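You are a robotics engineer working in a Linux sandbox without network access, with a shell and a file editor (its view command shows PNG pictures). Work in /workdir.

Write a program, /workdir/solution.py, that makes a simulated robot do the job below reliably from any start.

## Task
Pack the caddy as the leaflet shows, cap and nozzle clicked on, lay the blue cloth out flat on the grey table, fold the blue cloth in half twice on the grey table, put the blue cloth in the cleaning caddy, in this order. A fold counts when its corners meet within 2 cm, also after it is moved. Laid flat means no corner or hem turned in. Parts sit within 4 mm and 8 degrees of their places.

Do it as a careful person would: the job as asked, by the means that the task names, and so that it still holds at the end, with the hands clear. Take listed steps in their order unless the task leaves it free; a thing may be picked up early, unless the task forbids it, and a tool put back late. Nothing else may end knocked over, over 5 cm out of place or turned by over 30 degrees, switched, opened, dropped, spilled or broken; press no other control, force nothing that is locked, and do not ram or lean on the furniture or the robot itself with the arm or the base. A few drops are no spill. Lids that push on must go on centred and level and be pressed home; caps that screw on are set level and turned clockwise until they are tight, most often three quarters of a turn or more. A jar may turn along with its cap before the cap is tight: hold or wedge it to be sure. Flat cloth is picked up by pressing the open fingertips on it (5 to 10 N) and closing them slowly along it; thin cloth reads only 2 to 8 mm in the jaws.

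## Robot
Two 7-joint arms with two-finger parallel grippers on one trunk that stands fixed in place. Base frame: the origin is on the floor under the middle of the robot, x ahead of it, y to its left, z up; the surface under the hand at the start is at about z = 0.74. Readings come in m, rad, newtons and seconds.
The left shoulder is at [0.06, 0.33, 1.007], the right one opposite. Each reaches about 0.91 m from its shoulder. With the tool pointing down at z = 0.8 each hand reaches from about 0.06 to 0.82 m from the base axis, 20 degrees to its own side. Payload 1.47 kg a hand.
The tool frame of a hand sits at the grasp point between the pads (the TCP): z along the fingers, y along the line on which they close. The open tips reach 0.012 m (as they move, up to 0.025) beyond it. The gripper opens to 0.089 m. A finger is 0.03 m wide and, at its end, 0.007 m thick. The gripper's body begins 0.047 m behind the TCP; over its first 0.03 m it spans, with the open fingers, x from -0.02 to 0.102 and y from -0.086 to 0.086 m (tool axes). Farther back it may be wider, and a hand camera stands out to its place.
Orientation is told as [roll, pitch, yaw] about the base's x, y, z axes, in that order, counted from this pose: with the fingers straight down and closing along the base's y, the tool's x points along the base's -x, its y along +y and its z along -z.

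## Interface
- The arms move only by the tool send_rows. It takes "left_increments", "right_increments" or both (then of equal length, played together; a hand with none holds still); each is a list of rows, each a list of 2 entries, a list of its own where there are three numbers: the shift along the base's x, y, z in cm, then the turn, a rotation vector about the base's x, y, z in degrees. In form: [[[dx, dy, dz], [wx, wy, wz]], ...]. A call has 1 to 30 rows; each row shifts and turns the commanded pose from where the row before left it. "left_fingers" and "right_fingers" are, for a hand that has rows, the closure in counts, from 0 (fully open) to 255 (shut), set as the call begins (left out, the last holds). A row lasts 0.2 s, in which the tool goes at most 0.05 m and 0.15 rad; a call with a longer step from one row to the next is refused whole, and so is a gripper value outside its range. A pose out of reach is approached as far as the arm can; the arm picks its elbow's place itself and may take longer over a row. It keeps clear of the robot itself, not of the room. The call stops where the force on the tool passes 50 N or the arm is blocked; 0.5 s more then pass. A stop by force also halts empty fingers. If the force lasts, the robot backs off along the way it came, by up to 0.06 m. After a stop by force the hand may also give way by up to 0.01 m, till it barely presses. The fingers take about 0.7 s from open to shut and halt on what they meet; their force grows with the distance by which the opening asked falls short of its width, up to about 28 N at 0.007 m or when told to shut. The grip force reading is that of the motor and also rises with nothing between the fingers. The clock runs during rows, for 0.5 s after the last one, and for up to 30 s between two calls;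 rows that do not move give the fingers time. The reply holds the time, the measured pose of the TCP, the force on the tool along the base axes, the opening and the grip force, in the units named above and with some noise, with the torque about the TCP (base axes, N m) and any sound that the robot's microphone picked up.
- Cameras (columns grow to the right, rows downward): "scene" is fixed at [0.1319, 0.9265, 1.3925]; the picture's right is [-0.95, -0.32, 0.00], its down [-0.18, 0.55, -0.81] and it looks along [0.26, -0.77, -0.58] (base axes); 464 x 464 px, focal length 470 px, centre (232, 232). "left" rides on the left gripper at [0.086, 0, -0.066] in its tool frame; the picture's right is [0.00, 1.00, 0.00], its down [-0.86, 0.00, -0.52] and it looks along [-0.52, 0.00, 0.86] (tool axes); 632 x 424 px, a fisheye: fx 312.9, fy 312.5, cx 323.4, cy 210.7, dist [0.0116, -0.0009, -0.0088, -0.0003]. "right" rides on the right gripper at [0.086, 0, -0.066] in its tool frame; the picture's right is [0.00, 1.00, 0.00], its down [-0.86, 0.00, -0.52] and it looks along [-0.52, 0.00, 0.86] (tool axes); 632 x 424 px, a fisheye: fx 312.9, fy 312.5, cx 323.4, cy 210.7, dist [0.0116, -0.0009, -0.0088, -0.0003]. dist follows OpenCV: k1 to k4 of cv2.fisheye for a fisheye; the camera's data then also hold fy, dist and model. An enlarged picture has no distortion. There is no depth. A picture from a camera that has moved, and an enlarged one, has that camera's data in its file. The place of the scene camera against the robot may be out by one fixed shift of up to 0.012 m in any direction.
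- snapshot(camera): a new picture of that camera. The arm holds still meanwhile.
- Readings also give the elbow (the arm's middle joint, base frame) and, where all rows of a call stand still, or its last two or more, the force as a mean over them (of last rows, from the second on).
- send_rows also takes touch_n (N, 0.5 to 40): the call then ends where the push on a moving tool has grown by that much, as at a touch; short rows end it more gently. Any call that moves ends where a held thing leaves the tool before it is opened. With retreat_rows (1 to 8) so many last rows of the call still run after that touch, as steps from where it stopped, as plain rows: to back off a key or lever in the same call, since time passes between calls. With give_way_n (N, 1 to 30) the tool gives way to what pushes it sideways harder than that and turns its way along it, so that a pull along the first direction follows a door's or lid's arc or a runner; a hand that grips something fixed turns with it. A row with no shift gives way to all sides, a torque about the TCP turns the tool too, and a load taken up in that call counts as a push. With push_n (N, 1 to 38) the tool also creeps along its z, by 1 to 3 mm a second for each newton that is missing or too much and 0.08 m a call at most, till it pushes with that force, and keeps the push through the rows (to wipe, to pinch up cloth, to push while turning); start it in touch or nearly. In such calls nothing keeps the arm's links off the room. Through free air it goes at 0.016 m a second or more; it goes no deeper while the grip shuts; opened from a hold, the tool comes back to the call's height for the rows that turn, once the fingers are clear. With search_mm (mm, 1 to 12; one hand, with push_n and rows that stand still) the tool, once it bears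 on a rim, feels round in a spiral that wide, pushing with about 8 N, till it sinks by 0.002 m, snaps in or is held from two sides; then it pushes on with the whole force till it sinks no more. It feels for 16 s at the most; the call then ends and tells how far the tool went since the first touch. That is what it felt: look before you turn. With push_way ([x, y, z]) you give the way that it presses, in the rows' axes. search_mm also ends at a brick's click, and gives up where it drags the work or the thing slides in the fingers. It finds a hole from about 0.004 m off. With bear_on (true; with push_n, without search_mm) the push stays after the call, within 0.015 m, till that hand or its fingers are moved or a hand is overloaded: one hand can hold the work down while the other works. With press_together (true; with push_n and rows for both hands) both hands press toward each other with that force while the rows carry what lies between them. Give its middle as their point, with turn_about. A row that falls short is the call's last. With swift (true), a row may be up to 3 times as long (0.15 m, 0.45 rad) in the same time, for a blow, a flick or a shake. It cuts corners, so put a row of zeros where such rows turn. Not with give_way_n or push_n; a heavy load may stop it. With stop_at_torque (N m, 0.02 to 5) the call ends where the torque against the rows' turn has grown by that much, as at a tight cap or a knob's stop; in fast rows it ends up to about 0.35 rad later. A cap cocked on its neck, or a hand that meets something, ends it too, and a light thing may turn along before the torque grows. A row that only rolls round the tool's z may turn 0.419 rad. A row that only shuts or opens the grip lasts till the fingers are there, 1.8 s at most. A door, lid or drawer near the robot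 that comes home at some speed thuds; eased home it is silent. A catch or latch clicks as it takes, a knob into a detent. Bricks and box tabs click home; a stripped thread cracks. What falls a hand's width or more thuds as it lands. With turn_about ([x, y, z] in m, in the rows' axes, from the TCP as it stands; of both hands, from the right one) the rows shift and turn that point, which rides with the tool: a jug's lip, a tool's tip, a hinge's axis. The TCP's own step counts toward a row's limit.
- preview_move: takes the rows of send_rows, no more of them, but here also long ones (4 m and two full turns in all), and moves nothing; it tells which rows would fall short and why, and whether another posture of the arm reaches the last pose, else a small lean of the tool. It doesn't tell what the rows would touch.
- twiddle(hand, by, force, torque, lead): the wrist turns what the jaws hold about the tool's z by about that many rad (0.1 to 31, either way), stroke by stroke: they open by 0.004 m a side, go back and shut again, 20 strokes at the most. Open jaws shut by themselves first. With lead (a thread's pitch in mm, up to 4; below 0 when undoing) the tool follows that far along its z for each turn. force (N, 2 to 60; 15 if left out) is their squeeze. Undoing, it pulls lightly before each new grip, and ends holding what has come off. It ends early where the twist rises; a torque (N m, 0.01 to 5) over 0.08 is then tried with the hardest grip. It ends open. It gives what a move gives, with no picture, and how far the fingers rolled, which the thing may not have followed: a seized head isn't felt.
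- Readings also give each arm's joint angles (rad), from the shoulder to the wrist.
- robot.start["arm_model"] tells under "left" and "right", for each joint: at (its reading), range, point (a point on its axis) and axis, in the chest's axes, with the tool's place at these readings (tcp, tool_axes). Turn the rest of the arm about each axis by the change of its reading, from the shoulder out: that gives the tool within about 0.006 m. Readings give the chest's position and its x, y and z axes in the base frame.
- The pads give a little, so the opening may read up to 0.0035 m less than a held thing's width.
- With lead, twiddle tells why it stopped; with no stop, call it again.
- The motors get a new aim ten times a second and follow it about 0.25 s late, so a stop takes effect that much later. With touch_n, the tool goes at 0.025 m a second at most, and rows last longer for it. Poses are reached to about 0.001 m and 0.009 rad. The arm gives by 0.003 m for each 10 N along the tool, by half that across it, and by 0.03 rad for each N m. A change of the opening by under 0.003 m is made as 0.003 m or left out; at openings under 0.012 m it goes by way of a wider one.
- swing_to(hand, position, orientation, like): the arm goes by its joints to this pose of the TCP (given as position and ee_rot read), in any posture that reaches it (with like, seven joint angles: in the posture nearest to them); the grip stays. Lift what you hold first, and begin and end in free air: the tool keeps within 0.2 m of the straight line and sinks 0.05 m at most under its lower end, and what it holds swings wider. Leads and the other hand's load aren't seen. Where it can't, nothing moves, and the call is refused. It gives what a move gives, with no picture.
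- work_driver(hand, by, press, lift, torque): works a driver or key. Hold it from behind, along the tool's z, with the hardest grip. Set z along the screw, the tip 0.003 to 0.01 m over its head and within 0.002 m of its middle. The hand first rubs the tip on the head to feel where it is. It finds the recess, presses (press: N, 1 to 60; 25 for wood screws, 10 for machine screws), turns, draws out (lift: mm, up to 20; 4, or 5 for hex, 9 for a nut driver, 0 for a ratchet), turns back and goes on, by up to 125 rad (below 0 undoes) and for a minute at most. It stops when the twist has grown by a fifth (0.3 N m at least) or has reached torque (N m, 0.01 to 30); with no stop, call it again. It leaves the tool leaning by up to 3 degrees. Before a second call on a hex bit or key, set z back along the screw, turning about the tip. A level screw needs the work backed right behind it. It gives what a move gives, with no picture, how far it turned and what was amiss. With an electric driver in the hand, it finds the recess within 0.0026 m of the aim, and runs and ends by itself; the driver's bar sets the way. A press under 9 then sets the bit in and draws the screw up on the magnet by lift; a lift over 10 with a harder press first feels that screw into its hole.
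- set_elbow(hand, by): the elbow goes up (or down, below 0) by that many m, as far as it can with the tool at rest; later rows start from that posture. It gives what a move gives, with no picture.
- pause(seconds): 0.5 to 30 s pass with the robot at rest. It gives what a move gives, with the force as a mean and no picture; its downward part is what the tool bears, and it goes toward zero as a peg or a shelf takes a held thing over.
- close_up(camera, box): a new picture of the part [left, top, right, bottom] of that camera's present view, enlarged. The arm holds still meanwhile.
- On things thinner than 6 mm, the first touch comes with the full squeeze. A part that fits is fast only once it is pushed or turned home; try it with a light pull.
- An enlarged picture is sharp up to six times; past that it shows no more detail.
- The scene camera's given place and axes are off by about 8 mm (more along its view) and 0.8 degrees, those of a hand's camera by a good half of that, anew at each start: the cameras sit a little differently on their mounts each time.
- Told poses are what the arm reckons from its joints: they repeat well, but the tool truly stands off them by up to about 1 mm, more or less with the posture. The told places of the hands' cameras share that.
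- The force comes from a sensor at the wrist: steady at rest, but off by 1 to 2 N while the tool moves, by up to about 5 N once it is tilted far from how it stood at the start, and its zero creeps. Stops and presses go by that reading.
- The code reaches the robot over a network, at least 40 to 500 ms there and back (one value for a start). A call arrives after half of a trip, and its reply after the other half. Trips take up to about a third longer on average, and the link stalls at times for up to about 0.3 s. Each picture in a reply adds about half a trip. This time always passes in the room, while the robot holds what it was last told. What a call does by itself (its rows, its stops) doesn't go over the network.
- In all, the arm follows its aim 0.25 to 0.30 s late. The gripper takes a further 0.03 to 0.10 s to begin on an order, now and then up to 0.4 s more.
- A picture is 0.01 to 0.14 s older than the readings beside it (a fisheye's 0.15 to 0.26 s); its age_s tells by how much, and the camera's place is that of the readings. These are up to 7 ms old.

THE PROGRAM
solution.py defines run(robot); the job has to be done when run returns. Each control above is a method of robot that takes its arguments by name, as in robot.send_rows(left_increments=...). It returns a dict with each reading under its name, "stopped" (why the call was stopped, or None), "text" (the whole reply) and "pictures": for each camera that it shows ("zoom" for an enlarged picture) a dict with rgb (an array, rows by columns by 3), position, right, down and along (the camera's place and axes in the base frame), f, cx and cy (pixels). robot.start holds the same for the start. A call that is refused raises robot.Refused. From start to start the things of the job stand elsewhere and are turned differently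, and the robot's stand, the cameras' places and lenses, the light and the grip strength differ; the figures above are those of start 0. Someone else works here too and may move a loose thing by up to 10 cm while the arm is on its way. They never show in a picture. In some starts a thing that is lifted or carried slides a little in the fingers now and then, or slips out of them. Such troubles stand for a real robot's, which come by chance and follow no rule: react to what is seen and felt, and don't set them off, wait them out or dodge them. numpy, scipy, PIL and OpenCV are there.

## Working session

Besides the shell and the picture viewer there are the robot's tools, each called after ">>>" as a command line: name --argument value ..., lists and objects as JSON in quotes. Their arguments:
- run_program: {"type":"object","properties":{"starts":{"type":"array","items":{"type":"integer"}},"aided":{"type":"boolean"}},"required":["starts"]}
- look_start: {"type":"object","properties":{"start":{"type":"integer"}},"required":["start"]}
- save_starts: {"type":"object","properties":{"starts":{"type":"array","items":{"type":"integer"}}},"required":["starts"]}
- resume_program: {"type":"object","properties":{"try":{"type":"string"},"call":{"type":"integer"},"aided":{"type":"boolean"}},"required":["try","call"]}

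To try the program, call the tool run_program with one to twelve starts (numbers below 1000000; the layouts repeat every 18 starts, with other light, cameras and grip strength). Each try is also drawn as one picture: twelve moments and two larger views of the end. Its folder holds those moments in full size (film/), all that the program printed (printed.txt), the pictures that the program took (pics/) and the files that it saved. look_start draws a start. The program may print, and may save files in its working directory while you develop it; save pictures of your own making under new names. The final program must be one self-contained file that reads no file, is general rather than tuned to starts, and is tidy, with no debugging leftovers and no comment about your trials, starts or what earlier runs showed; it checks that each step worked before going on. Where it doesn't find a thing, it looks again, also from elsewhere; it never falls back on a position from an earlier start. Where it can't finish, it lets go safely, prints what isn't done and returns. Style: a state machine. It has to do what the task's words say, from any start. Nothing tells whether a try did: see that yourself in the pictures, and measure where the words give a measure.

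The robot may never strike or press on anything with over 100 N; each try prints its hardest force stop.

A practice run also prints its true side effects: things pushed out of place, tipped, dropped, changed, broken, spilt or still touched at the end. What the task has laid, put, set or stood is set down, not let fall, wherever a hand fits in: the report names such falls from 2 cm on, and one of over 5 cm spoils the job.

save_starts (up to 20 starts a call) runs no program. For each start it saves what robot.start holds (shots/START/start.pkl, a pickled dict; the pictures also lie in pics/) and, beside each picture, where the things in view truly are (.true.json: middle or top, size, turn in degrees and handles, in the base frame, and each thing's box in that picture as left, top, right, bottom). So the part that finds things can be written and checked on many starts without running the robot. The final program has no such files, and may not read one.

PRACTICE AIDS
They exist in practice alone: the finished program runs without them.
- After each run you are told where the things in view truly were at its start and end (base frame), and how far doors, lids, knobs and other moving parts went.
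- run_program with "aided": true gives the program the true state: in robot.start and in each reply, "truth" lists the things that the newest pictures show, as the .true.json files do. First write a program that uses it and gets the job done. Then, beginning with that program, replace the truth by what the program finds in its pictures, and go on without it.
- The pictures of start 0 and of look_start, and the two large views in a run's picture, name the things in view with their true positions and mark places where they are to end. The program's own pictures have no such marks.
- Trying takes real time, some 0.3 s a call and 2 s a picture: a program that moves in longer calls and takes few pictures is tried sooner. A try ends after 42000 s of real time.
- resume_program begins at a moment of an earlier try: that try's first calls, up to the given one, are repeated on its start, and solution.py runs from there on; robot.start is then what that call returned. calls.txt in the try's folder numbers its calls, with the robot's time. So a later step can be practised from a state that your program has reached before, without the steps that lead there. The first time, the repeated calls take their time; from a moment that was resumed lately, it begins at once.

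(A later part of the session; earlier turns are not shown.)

```bash
cd /workdir && ls && wc -l src/*.py && cat mkf.sh && ls runs | tail -5
```

```text
__pycache__
exp
lc.sh
lg.sh
mk.sh
mkf.sh
mkp.sh
mkx.sh
mont.py
pics
runs
s2.sh
s3.sh
shots
solution.py
src
src_045
src_047
src_048
src_049
src_051
src_052
src_0800
src_1130
src_1600
start0
summ.sh
t
tab.py
v
   274 src/a_base.py
   225 src/b_sight.py
   444 src/c_parts.py
    14 src/camx.py
   141 src/d_room.py
    40 src/dev.py
    51 src/dev2.py
   183 src/e_plan.py
   429 src/f_cloth.py
   545 src/g_pack.py
   497 src/h_fold.py
    11 src/i_run.py
    57 src/xlib.py
  2911 total
#!/bin/bash
cd /workdir; cat src/a_base.py src/b_sight.py src/c_parts.py src/d_room.py src/e_plan.py src/f_cloth.py src/g_pack.py src/h_fold.py src/i_run.py > solution.py; python3 -m py_compile solution.py
052_start108
052_start109
052_start110
052_start111
053_start101
```

```bash
cd /workdir && cat src/g_pack.py
```

```text
# ---------------------------------------------------------------- moving about

class GiveUp(Exception):
    """The job can't be finished; the message says why."""


def overhead(x, y, z=1.16, lean=31):
    """The pose that has the hand's camera over that point; at the usual lean it looks straight down."""
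    R = tool_axes(0.0, np.radians(lean))
    return np.array([x, y, z]) - R @ [0.086, 0, -0.066], R


def is_low(R):
    """Whether a hand turned like that sees what is before it at a grazing angle."""
    return R[2, 2] > -0.62 or R[2, 0] < -0.3


PARKED = {hand: (np.array([0.25, 0.64 * side, 1.02]), tool_axes(0.6 * side)) for hand, side in SIDE.items()}
LOOKOUTS = [(0.42, 0.33), (0.58, 0.2), (0.34, 0.0), (0.42, -0.4), (0.58, -0.15), (0.34, 0.47), (0.52, 0.5),
            (0.5, -0.58)]


class Worker:
    """What every stage of the job needs: safe travel, looking round, and a count of attempts."""

    def __init__(self, robot):
        self.body = Body(robot)
        self.cameras = Cameras(self.body)
        self.room = Room([arm.shoulder for arm in self.body.arms.values()])
        self.attempts = Counter()

    def attempt(self, what, limit):
        self.attempts[what] += 1
        if self.attempts[what] > limit:
            raise GiveUp(f"could not {what}")
        return self.attempts[what]

    def route(self, hand, p, R, obstacles, load=None, headroom=0.02):
        """Poses from here to there, raised wherever the hand or its load would pass too close over something."""
        way = [self.body.pose(hand)] + self.body.way_round(hand, p, R, 12)
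        places, turns = (np.array(column) for column in zip(*way))
        points = np.concatenate(hand_shape(0.03, max(self.body.gap(hand), 0.03) if load is not None else FULL_GAP))
        points = points if load is None else np.r_[points, load]
        lifts = np.maximum(headroom - obstacles.clearance(places, turns, points, 0.02), 0)
        lifts = np.max([np.roll(np.pad(lifts, 1), by) for by in (-1, 0, 1)], axis=0)[1:-1]
        return list(zip(places + lifts[:, None] * UP, turns)) + [(p, R)]

    def change_posture(self, hand, p, R):
        """Lifts the hand well clear and swings the arm into its usual posture on the way to a pose."""
        def aloft(p, R):
            places = np.linspace(at_height(p, 1.02), [0.42, 0.25 * SIDE[hand], 1.02], 6)
            arm = self.body.arms[hand]
            return places[np.minimum(arm.slack(arm.postures(places, np.array([R] * 6))), 0.25).argmax()], R

        here, turned = self.body.pose(hand)
        if here[2] < 1.0:
            rising = [(at_height(here, max(here[2], 0.93)), None), aloft(here, turned)]
            self.body.follow(self.body.through({hand: rising}))
        self.body.swing(hand, *aloft(p, R))

    def path_to(self, hand, p, R, obstacles, load):
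        path = self.body.rows_along(hand, self.route(hand, p, R, obstacles, load)) + [(p, R)] * 2
        if self.body.keeps_posture(hand, path):
            return path
        self.change_posture(hand, p, R)
        return self.body.rows_along(hand, self.route(hand, p, R, obstacles, load)) + [(p, R)] * 2

    def travel(self, goals, load=None, but=(), gaps=None):
        """Takes hands to poses clear of everything known, and tells whether they got there."""
        away = {hand: goal for hand, goal in goals.items() if not self.body.is_at(hand, *goal)}
        gaps = gaps or {}
        paths = {hand: [goals[hand]] * 2 for hand, gap in gaps.items() if abs(self.body.gap(hand) - gap) > 0.003}
        if away:
            obstacles = Obstacles(self.room.heights(but))
            paths |= {hand: self.path_to(hand, *goal, obstacles, load) for hand, goal in away.items()}
        if paths and self.body.follow(paths, {hand: gap for hand, gap in gaps.items() if hand in paths})["stopped"]:
            return False
        for hand, goal in goals.items():
            if not self.body.is_at(hand, *goal, 0.005) and self.body.is_at(hand, *goal, 0.03):
                self.body.move(hand, *goal)
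        return all(self.body.is_at(hand, *goal, 0.005) for hand, goal in goals.items())

    def park(self, hand):
        if not self.body.is_at(hand, *PARKED[hand], 0.03):
            self.travel({hand: PARKED[hand]}, gaps={hand: FULL_GAP})

    def look_down_on(self, x, y):
        hand = "left" if y >= 0 else "right"
        if SIDE[hand] * self.body.at(other(hand))[1] > -0.3 or abs(y) < 0.1:
            self.park(other(hand))
        self.travel({hand: overhead(x, y)}, gaps={hand: FULL_GAP})
        return self.cameras.look(hand)

    def see_slab(self, slab, view):
        """Finds the caddy or the board anew in a wide view; what is packed in the caddy moves with it."""
        rough = spot_slab(slab, view, self.room)
        laid = fit_slab(rough, view, self.room.hides(view))
        if rough.score > 0.45 and laid.score > 0.55:
            self.room.lay(laid)
        return rough.score > 0.45 and laid.score > 0.55

    def confirm_slab(self, slab, view, hidden):
        """Tells whether a view shows the caddy or the board about where it was, and notes its exact place."""
        laid = fit_slab(self.room.slabs[slab], view, self.room.hides(view) | hidden)
        if laid.score > 0.55:
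            self.room.lay(laid)
        return laid.score > 0.55

    def push_board(self, side, costs, distance):
        """Pushes against one of the board's long sides with the shut fingers of the left hand, at the best of those
        places along it."""
        board, arm, ways = self.room.slabs[BOARD], self.body.arms["left"], list(product(costs, (1, -1)))
        p = np.array([at_height(board.place([side * 0.064, along, 0]), TABLE + 0.032) for along, _ in ways])
        R = np.array([tool_axes(board.yaw + flip * np.pi / 2) for _, flip in ways])
        clear = Obstacles(self.room.heights()).clearance(p, R, np.concatenate(hand_shape(0, 0)), 0.0025) > 0
        best = np.argmax(np.minimum(arm.slack(arm.postures(p, R)), 0.3) + clear - [costs[along] for along, _ in ways])
        p, R, push = p[best], R[best], -side * heading(board.yaw)
        self.park("right")
        if not self.travel({"left": (p + 0.035 * UP, R)}, gaps={"left": 0}):
            return
        if not self.body.move("left", p, R, step=0.005, touch_n=4)["stopped"]:
            self.body.move("left", p + distance * push, R, step=0.005, touch_n=15)
        self.body.follow(self.body.through({"left": [(p, R), (p + 0.06 * UP, R)]}))

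    def see_parts(self, view):
        """Notes where the loose parts are, and gives all their sightings. A standing brush hardly shows from above,
        so the board's hole counts as a sighting of it, to be checked from close by like any other."""
        found = [matches[0] for matches in sightings(set(PARTS) - self.room.packed, view, self.room)]
        if BOARD in self.room.slabs and BRUSH not in self.room.packed:
            in_hole = at_height(self.room.slabs[BOARD].centre, HOLE_FLOOR + BRUSH.length / 2)
            found.append(Placed(BRUSH, in_hole, UP, 0.48))
        for placed in sorted(found, key=lambda placed: merit(placed) - self.room.doubt(placed)):
            if merit(placed) - self.room.doubt(placed) > 0.3:
                self.room.parts[placed.part] = placed
        return found


# ---------------------------------------------------------------- packing the caddy

class Packer(Worker):
    """The states that take the five parts to their places, in the leaflet's order."""

    def __init__(self, robot):
        super().__init__(robot)
        self.part = self.trip = self.held = None
        self.failed, self.false_leads, self.clicked = [], [], False

    def look_round(self):
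        """Learns how the cameras sit and finds the caddy, the board, the parts and the cloth."""
        self.travel({hand: overhead(0.57, 0.22 * side) for hand, side in SIDE.items()}, gaps=BOTH_OPEN)
        far = {hand: self.cameras.calibrate(hand)[0] for hand in HANDS}
        self.travel({"left": overhead(*LOOKOUTS[0]), "right": overhead(*LOOKOUTS[3])})
        near = {hand: self.cameras.look(hand) for hand in HANDS}
        for slab, hand in ((CADDY, "right"), (BOARD, "left")):
            any(self.see_slab(slab, view) for view in (near[hand], far[hand], far[other(hand)]))
        for view in (*near.values(), *far.values()):
            self.room.see_cloth(view)
        self.see_parts(far["left"])
        self.see_parts(near["left"])
        return self.next_part if CADDY in self.room.slabs else self.find_caddy

    def find_caddy(self):
        x, y = LOOKOUTS[(2 + self.attempt("find the caddy", 6)) % len(LOOKOUTS)]
        return self.next_part if self.see_slab(CADDY, self.look_down_on(x, y)) else self.find_caddy

    def next_part(self):
        part = next((part for part in PARTS if part not in self.room.packed), None)
        if part is not self.part:
            self.part, self.failed, self.false_leads = part, [], []
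        if part is None:
            return self.after_packing
        return self.reach_for_part if part is SPRAY and part in self.room.parts else self.find_part

    def find_part(self):
        """Looks from above, first near where the part was last seen and then from elsewhere."""
        last = self.room.parts.get(self.part)
        near = np.array(LOOKOUTS[0]) if last is None else last.centre[:2]
        self.attempt(f"find the {self.part.name}", 8)

        def promise(placed):
            misled = sum(np.linalg.norm((placed.centre - lead)[:2]) < 0.02 for lead in self.false_leads)
            return merit(placed) - 0.2 * misled

        for x, y in sorted(LOOKOUTS, key=lambda lookout: np.linalg.norm(lookout - near)):
            view = self.look_down_on(x, y)
            self.see_slab(BOARD if y > 0 else CADDY, view)
            self.room.see_cloth(view)
            leads = [placed for placed in self.see_parts(view) if placed.part is self.part and promise(placed) > 0.33]
            if leads:
                self.room.parts[self.part] = max(
                    leads, key=lambda placed: promise(placed) - min(np.linalg.norm(placed.centre[:2] - near), 0.3))
                return self.reach_for_part
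        self.false_leads = []
        return self.find_part

    def see_seated(self, view):
        """The part at its place in the caddy, if that is what the picture shows."""
        self.confirm_slab(CADDY, view, seat_of(self.part, self.room).cover(view))
        seen = fit_outline(seat_of(self.part, self.room), view, np.eye(3) / 0.003, np.eye(3)[:2] / 0.02,
                           floor=CADDY_TOP + 0.003)
        return seen if seen.score > 0.4 and self.is_seated(seen) else None

    def see_part(self, hand, expected):
        """The exact place of the part, looked for where it should be and then in the whole view."""
        def promise(place):
            placed, rough_score = place
            return placed.score + 1.5 * rough_score - 2.5 * min(np.linalg.norm(placed.centre - expected.centre), 0.1)

        for points in (expected.rings(), None):
            view = self.cameras.look(hand, points, 0.025)
            if np.linalg.norm(expected.centre - seat_of(self.part, self.room).centre) < 0.045:
                seen = self.see_seated(view)
                if seen is not None:
                    return seen
            rivals = {self.part, CAP} if self.part is SPRAY else {self.part}
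            leads = [m for m in sightings(rivals, view, self.room, expected.centre) if m[0].part is self.part]
            leads = leads[:3] + [by_edges(expected, view)] * (points is not None)
            places = [(pin_down(matches, view, self.room), matches[0].score) for matches in leads if matches]
            best, _ = max(places, key=promise, default=(replace(expected, score=0.0), 0))
            if self.part is BRUSH:
                best = self.see_brush_askew(best, expected, view) or best
            if best.score > self.part.fair_fit:
                self.see_surroundings(view, best)
                return best if points is not None else replace(best, score=0.0)
        return None

    def see_brush_askew(self, best, expected, view):
        """The brush as it leans in the board's or the caddy's hole, unless the best fit has it upright in there."""
        for slab, own in ((BOARD, np.zeros(3)), (CADDY, [*HOLES[BRUSH][:2], 0])):
            laid = self.room.slabs.get(slab)
            near = laid is not None and np.linalg.norm((laid.place(own) - expected.centre)[:2]) < 0.04
            if near and self.confirm_slab(slab, view, best.cover(view)):
                hole = self.room.slabs[slab].place(own)
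                if best.score > BRUSH.fair_fit and best.tilt < 0.1 and np.linalg.norm((best.centre - hole)[:2]) < 0.005:
                    return None
                askew = askew_in(hole, BRUSH, view)
                return askew if askew.score > best.score - 0.03 and askew.tilt > 0.1 else None
        return None

    def see_surroundings(self, view, seen):
        """Sets right what a close view of a part shows of the board and of the other loose parts."""
        if BOARD in self.room.slabs:
            self.confirm_slab(BOARD, view, seen.cover(view))
        for part in set(self.room.parts) - self.room.packed - {seen.part}:
            if ruled_out(self.room.parts[part], view, seen):
                del self.room.parts[part]

    def plan(self):
        patience = 1 - min(self.attempts[f"move the {self.part.name} on"], 3) / 3
        return Planner(self.body, self.room, self.part, self.failed).plan(self.room.parts[self.part], patience)

    def reach_for_part(self):
        """Brings a hand before the part and has a close look; goes on when the plan still holds after it."""
        self.attempt(f"reach the {self.part.name}", 16)
        expected, trip = self.room.parts[self.part], self.plan()
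        if trip is None:
            hand = "left" if expected.centre[1] > 0 else "right"
            goal = self.viewpoint(hand, expected.centre)
        else:
            hand, goal = trip.hand, (stand_off(trip.pick.p, trip.pick.R), trip.pick.R)
        self.park(other(hand))
        if not self.travel({hand: goal}, gaps={hand: FULL_GAP}) and trip is not None:
            self.failed.append((hand, trip.pick.p, trip.pick.R))
            return self.reach_for_part
        seen = self.see_part(hand, expected)
        if seen is None:
            self.false_leads.append(expected.centre)
            self.failed += [(hand, trip.pick.p, trip.pick.R)] if trip else []
            return self.find_part
        self.room.parts[self.part] = seen
        if self.is_seated(seen):
            return self.note_packed
        self.trip = self.plan()
        if self.trip is None:
            return self.make_room if seen.score else self.reach_for_part
        pick = self.trip.pick
        is_before = self.trip.hand == hand and self.body.is_at(hand, stand_off(pick.p, pick.R), pick.R, 0.035)
        ready = seen.score and is_before
        return self.grasp_part if ready else self.reach_for_part

    def viewpoint(self, hand, point):
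        """An easy pose from which the hand's camera has that point near the middle of its picture."""
        arm = self.body.arms[hand]
        R = np.array([tool_axes(azimuth, lean) for azimuth in np.arange(12) * np.pi / 6 for lean in (0.15, 0.5)])
        p = at_height(point, max(point[2], TABLE + 0.03)) - 0.12 * R[..., 2]
        q = arm.postures(p, R)
        effort = np.nan_to_num(np.abs(q - self.body.joints(hand)).sum(1))
        best = np.argmax(np.minimum(arm.slack(q), 0.4) - 0.02 * effort)
        return p[best], R[best]

    def make_room(self):
        """Pushes the board a little away from a part that lies too close to it for a finger."""
        placed, board = self.room.parts[self.part], self.room.slabs.get(BOARD)
        self.attempt(f"get at the {self.part.name}", 3)
        beside = board is not None and (np.abs(board.own(placed.centre)[:2]) < BOARD.outline[2, :2] + 0.05).all()
        if not beside or placed.centre[2] - placed.part.rise(placed.axis) > TABLE + 0.006:
            return self.find_part
        x, y, _ = board.own(placed.centre)
        places = [y + way * (placed.part.length / 2 + apart) for way, apart in product((-1, 1), (0.025, 0.05))]
        self.push_board(np.sign(x), {along: abs(along - y) + 5 * along ** 2 for along in places}, 0.034)
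        return self.find_part

    def is_seated(self, placed):
        seat = seat_of(placed.part, self.room)
        return np.linalg.norm(placed.centre - seat.centre) < 0.005 and angle(placed.axis, seat.axis) < 0.12

    def holds_part(self):
        width = self.trip.grip.width(self.part)
        return 0.7 * width < self.body.gap(self.trip.hand) < width + 0.003

    def grasp_part(self):
        hand, pick, placed = self.trip.hand, self.trip.pick, self.room.parts[self.part]
        self.attempt(f"pick up the {self.part.name}", 9)
        before = pick.p - 0.03 * pick.R[:, 2]
        self.body.follow(self.body.through({hand: [(stand_off(pick.p, pick.R), pick.R), (before, None)]}, 0.015),
                         {hand: pick.opening})
        self.body.move(hand, pick.p, pick.R, step=0.005, touch_n=4)
        if self.body.is_at(hand, pick.p, pick.R, 0.0025):
            self.body.still([hand], 1, {hand: 0})
            if self.holds_part():
                p, R = self.body.pose(hand)
                self.held = Placed(self.part, (placed.centre - p) @ R * [1, 0, 1], unit(placed.axis @ R * [1, 0, 1]))
                return self.carry_part
        self.failed.append((hand, pick.p, pick.R))
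        self.let_go(hand, pick.opening)
        return self.reach_for_part

    def let_go(self, hand, opening):
        p, R = self.body.pose(hand)
        self.body.still([hand], 1, {hand: opening})
        self.body.follow(self.body.through({hand: [(p - 0.03 * R[:, 2], R), (stand_off(p, R, 0.01), R)]}, 0.015))

    def in_hand(self):
        p, R = self.body.pose(self.trip.hand)
        return Placed(self.part, p + R @ self.held.centre, R @ self.held.axis)

    def pose_for(self, target, R):
        """The tool pose, turned as little as may be from R, that has the held part at the target."""
        axis = R @ self.held.axis
        R = turn(unit(np.cross(axis, target.axis)) * angle(axis, target.axis)) @ R
        return target.centre - R @ self.held.centre, R

    def carry_to(self, p, R):
        return self.travel({self.trip.hand: (p, R)}, self.held.rings(8).reshape(-1, 3), but=(self.part,))

    def carry_part(self):
        """Takes the part before its seat or over its stopover; a low hand first has a look at the seat from above."""
        trip, hand = self.trip, self.trip.hand
        self.attempt(f"carry the {self.part.name}", 14)
        if trip.final and is_low(trip.place.R):
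            camera_side = azimuth_of(np.cross(UP, trip.place.R[:, 1]))
            R = np.array([tool_axes(camera_side, lean) for lean in (0.35, 0.1, -0.15, -0.35)])
            mouth, arm = trip.target.at(ENTRY[self.part]), self.body.arms[hand]
            p = mouth - R @ [0.05, 0, 0.12]
            steepest = np.minimum(arm.slack(arm.postures(p, R)), 0.08).argmax()
            arrived = self.carry_to(p[steepest], R[steepest])
            if arrived and self.holds_part() and not self.see_seat(self.cameras.look(hand, mouth, 0.075)):
                return self.find_seat
        target = seat_of(self.part, self.room) if trip.final else trip.target
        p, R = self.pose_for(target, trip.place.R)
        goal = stand_off(p, R, ENTRY[self.part] + 0.02) if trip.final else p + 0.03 * UP
        arrived = self.holds_part() and self.carry_to(goal, R)
        if not self.holds_part():
            return self.part_dropped
        if not arrived:
            self.failed.append((hand, trip.place.p, trip.place.R))
            return self.replan_carry
        return self.aim_part if trip.final else self.set_part_down

    def replan_carry(self, well_held=True):
        """Finds another end for the trip; a part that won't go in is put down, to be taken afresh."""
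        to_seat = well_held and self.attempts[f"seat the {self.part.name}"] % 3 != 2 and self.base_is_packed()
        trip = Planner(self.body, self.room, self.part, self.failed).onward(self.trip, to_seat)
        if trip is None:
            raise GiveUp(f"found nowhere to put the {self.part.name}")
        self.trip = trip
        return self.carry_part

    def base_is_packed(self):
        return self.part not in BASES or BASES[self.part][0] in self.room.packed

    def part_dropped(self):
        below = at_height(self.in_hand().centre, TABLE + self.part.radius)
        self.room.parts[self.part] = Placed(self.part, below, heading(0))
        self.false_leads, self.held = [], None
        return self.find_part

    def feel_down(self, hand, p, R):
        """Lowers the hand towards a pose till it meets something, and tells how far above the pose that was."""
        self.body.move(hand, p - 0.002 * UP, R, step=0.003, touch_n=3)
        return self.body.at(hand)[2] - p[2]

    def press(self, hand, force, rows, **options):
        """Bears down with that force, and notes the click of a part that goes home."""
        reply = self.body.still([hand], rows, push_n=force, push_way=[0, 0, -1], **options)
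        self.clicked |= any(sound in reply["text"] for sound in ("snap", "click"))

    def set_part_down(self):
        hand, target = self.trip.hand, self.trip.target
        self.attempts[f"move the {self.part.name} on"] += 1
        p, R = self.pose_for(target, self.trip.place.R)
        self.body.move(hand, p + 0.012 * UP, R, step=0.01)
        if self.feel_down(hand, p, R) < -0.0015:
            self.press(hand, 2, 2)
        self.release()
        return self.reach_for_part if self.base_is_packed() else self.next_part

    def release(self):
        self.room.parts[self.part], self.held = self.in_hand(), None
        self.let_go(self.trip.hand, self.trip.place.opening)

    def see_held(self, view):
        """Finds how the part sits in the fingers by now: it can only have slid and turned along the pads."""
        (p, R), expected = view.tool, self.in_hand()
        turns = np.array([R[:, 1] / 0.002, np.cross(expected.axis, R[:, 1]) / 0.015])
        seen = fit_outline(expected, view, R.T / [[0.0015], [0.0002], [0.0015]], turns)
        if seen.score > 0.45:
            self.held = Placed(self.part, (seen.centre - p) @ R, seen.axis @ R)
        return seen

    def see_seat(self, view):
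        """Finds the caddy, or the bottle that takes the part, where it was expected."""
        in_place = self.confirm_slab(CADDY, view, self.in_hand().cover(view))
        if self.part not in BASES:
            return in_place
        base = fit_outline(self.room.parts[BASES[self.part][0]], view, UP[None] / 0.0005, np.eye(3)[:2] / 0.01,
                           floor=CADDY_TOP + 0.003, hidden=self.in_hand().cover(view))
        if base.score > 0.5:
            self.room.parts[base.part] = base
        return base.score > 0.5 or in_place and shows_shoulder(base, view)

    def aim_part(self):
        """Looks at the part in the hand and at its seat, which may have been moved meanwhile."""
        hand, seat = self.trip.hand, seat_of(self.part, self.room)
        view = self.cameras.look(hand, np.concatenate([seat.rings(), self.in_hand().rings()]), 0.035)
        if self.see_held(view).score < 0.3 and self.part is CAP and wrong_way_round(self.in_hand(), view):
            return self.replan_carry(well_held=False)
        return self.seat_part if is_low(view.tool[1]) or self.see_seat(view) else self.find_seat

    def find_seat(self):
        """Looks for the caddy from high up; a bottle that has left it is no longer counted as packed."""
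        hand = self.trip.hand
        self.attempt(f"see where the {self.part.name} goes", 6)
        self.carry_to(*overhead(*self.room.slabs[CADDY].centre[:2], 1.2))
        view = self.cameras.look(hand)
        base = BASES[self.part][0] if self.part in BASES else None
        if self.see_slab(CADDY, view) and base and not shows_shoulder(self.room.parts[base], view):
            self.room.packed.discard(base)
        return self.replan_carry if self.holds_part() else self.part_dropped

    def seat_part(self):
        """Feels the part into its place, searching round where it lands on the rim, and presses a push fit home."""
        hand, seat, entry = self.trip.hand, seat_of(self.part, self.room), ENTRY[self.part]
        tries, pushed_on = self.attempt(f"seat the {self.part.name}", 7), self.part in BASES
        p, R = self.pose_for(seat, self.trip.place.R)
        above = p + (entry + 0.004) * UP
        self.body.follow(self.body.through({hand: [(above + 0.008 * UP, R), (above, None), (above, None)]}, 0.02))
        if not self.holds_part():
            return self.part_dropped

        def on_rim():
            return not self.clicked and self.body.at(hand)[2] - p[2] > 0.7 * entry

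        self.clicked = False
        met = self.feel_down(hand, p, R) > -0.0012 or not pushed_on
        if met and self.part is NOZZLE:
            self.push_home(hand)
        if met and (on_rim() or self.part is NOZZLE and not self.clicked):
            self.press(hand, 36 if pushed_on else 8, 3, search_mm=5)
        if met and pushed_on:
            self.push_home(hand)
        elif met and self.body.at(hand)[2] - p[2] > 0.0015:
            self.press(hand, 5, 2)
        if not met or on_rim():
            self.body.move(hand, above + 0.015 * UP, R, step=0.01)
            self.failed += [(hand, self.trip.place.p, self.trip.place.R)] * (tries > 1)
            return self.find_seat
        self.release()
        return self.check_seat

    def push_home(self, hand):
        """Pushes hard unless the part has clicked already, and takes the load off again."""
        if not self.clicked:
            self.press(hand, 37, 6)
        if self.body.force(hand)[2] > 5:
            self.press(hand, 2, 2)

    def check_seat(self):
        """Looks whether the part is in its place; for a push fit it is the click that counts."""
        hand, seat = self.trip.hand, seat_of(self.part, self.room)
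        self.body.still([hand], 1, {hand: FULL_GAP})
        seen = self.see_seated(self.cameras.look(hand, seat.rings(), 0.04))
        if seen is None and self.part not in BASES:
            return self.reach_for_part
        self.room.parts[self.part] = seen or seat_of(self.part, self.room)
        return self.note_packed

    def note_packed(self):
        if self.part in BASES and not self.clicked:
            return self.press_home
        self.room.packed.add(self.part)
        self.clicked = False
        return self.next_part

    def press_home(self):
        """Sets a part that hasn't clicked yet upright between the pads, from two sides, and presses on its top."""
        hand, seat, arm = "right", seat_of(self.part, self.room), self.body.arms["right"]
        self.attempt(f"click the {self.part.name} on", 4)
        R = np.array([tool_axes(azimuth) for azimuth in np.arange(12) * np.pi / 6])
        width = 2 * self.part.radius
        p = seat.at(0.006) + tip_length(width) * UP
        slack = arm.slack(arm.postures(np.array([p] * 12), R))
        best = np.argmax(np.min([np.roll(slack, by) for by in range(4)], axis=0))
        self.park("left")
        self.body.move(hand, self.body.at(hand) + 0.02 * UP)
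        if not self.travel({hand: (p + 0.06 * UP, R[best])}, gaps={hand: FULL_GAP}):
            return self.reach_for_part
        for turned, last in ((R[best], False), (R[best - 3], True)):
            self.body.move(hand, p + 0.06 * UP, turned)
            if not self.body.move(hand, p + 0.004 * UP, turned, step=0.005, touch_n=4)["stopped"]:
                self.body.still([hand], 1, {hand: 0})
            is_there = abs(self.body.gap(hand) - width) < 0.004
            if is_there and last:
                self.press(hand, 18, 3)
                self.press(hand, 2, 2)
            self.let_go(hand, FULL_GAP)
            if not is_there:
                return self.find_base
        p = seat.at(self.part.length) + tip_length(0) * UP + 0.0035 * turned[:, 1] * (self.part is NOZZLE)
        self.body.move(hand, p + 0.025 * UP, gap=0, step=0.002)
        if self.feel_down(hand, p - 0.003 * UP, turned) > 0:
            self.push_home(hand)
            self.clicked |= abs(self.body.at(hand)[2] - p[2]) < 0.0015
        self.body.move(hand, p + 0.04 * UP, turned, step=0.02)
        self.trip = replace(self.trip, hand=hand)
        return self.check_seat

    def find_base(self):
        """The fingers didn't find the part on its bottle: either the caddy has been moved, or the part has come off."""
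        before = seat_of(self.part, self.room).centre
        self.see_slab(CADDY, self.look_down_on(*before[:2]))
        moved = np.linalg.norm(seat_of(self.part, self.room).centre - before) > 0.005
        return self.press_home if moved else self.find_part
```

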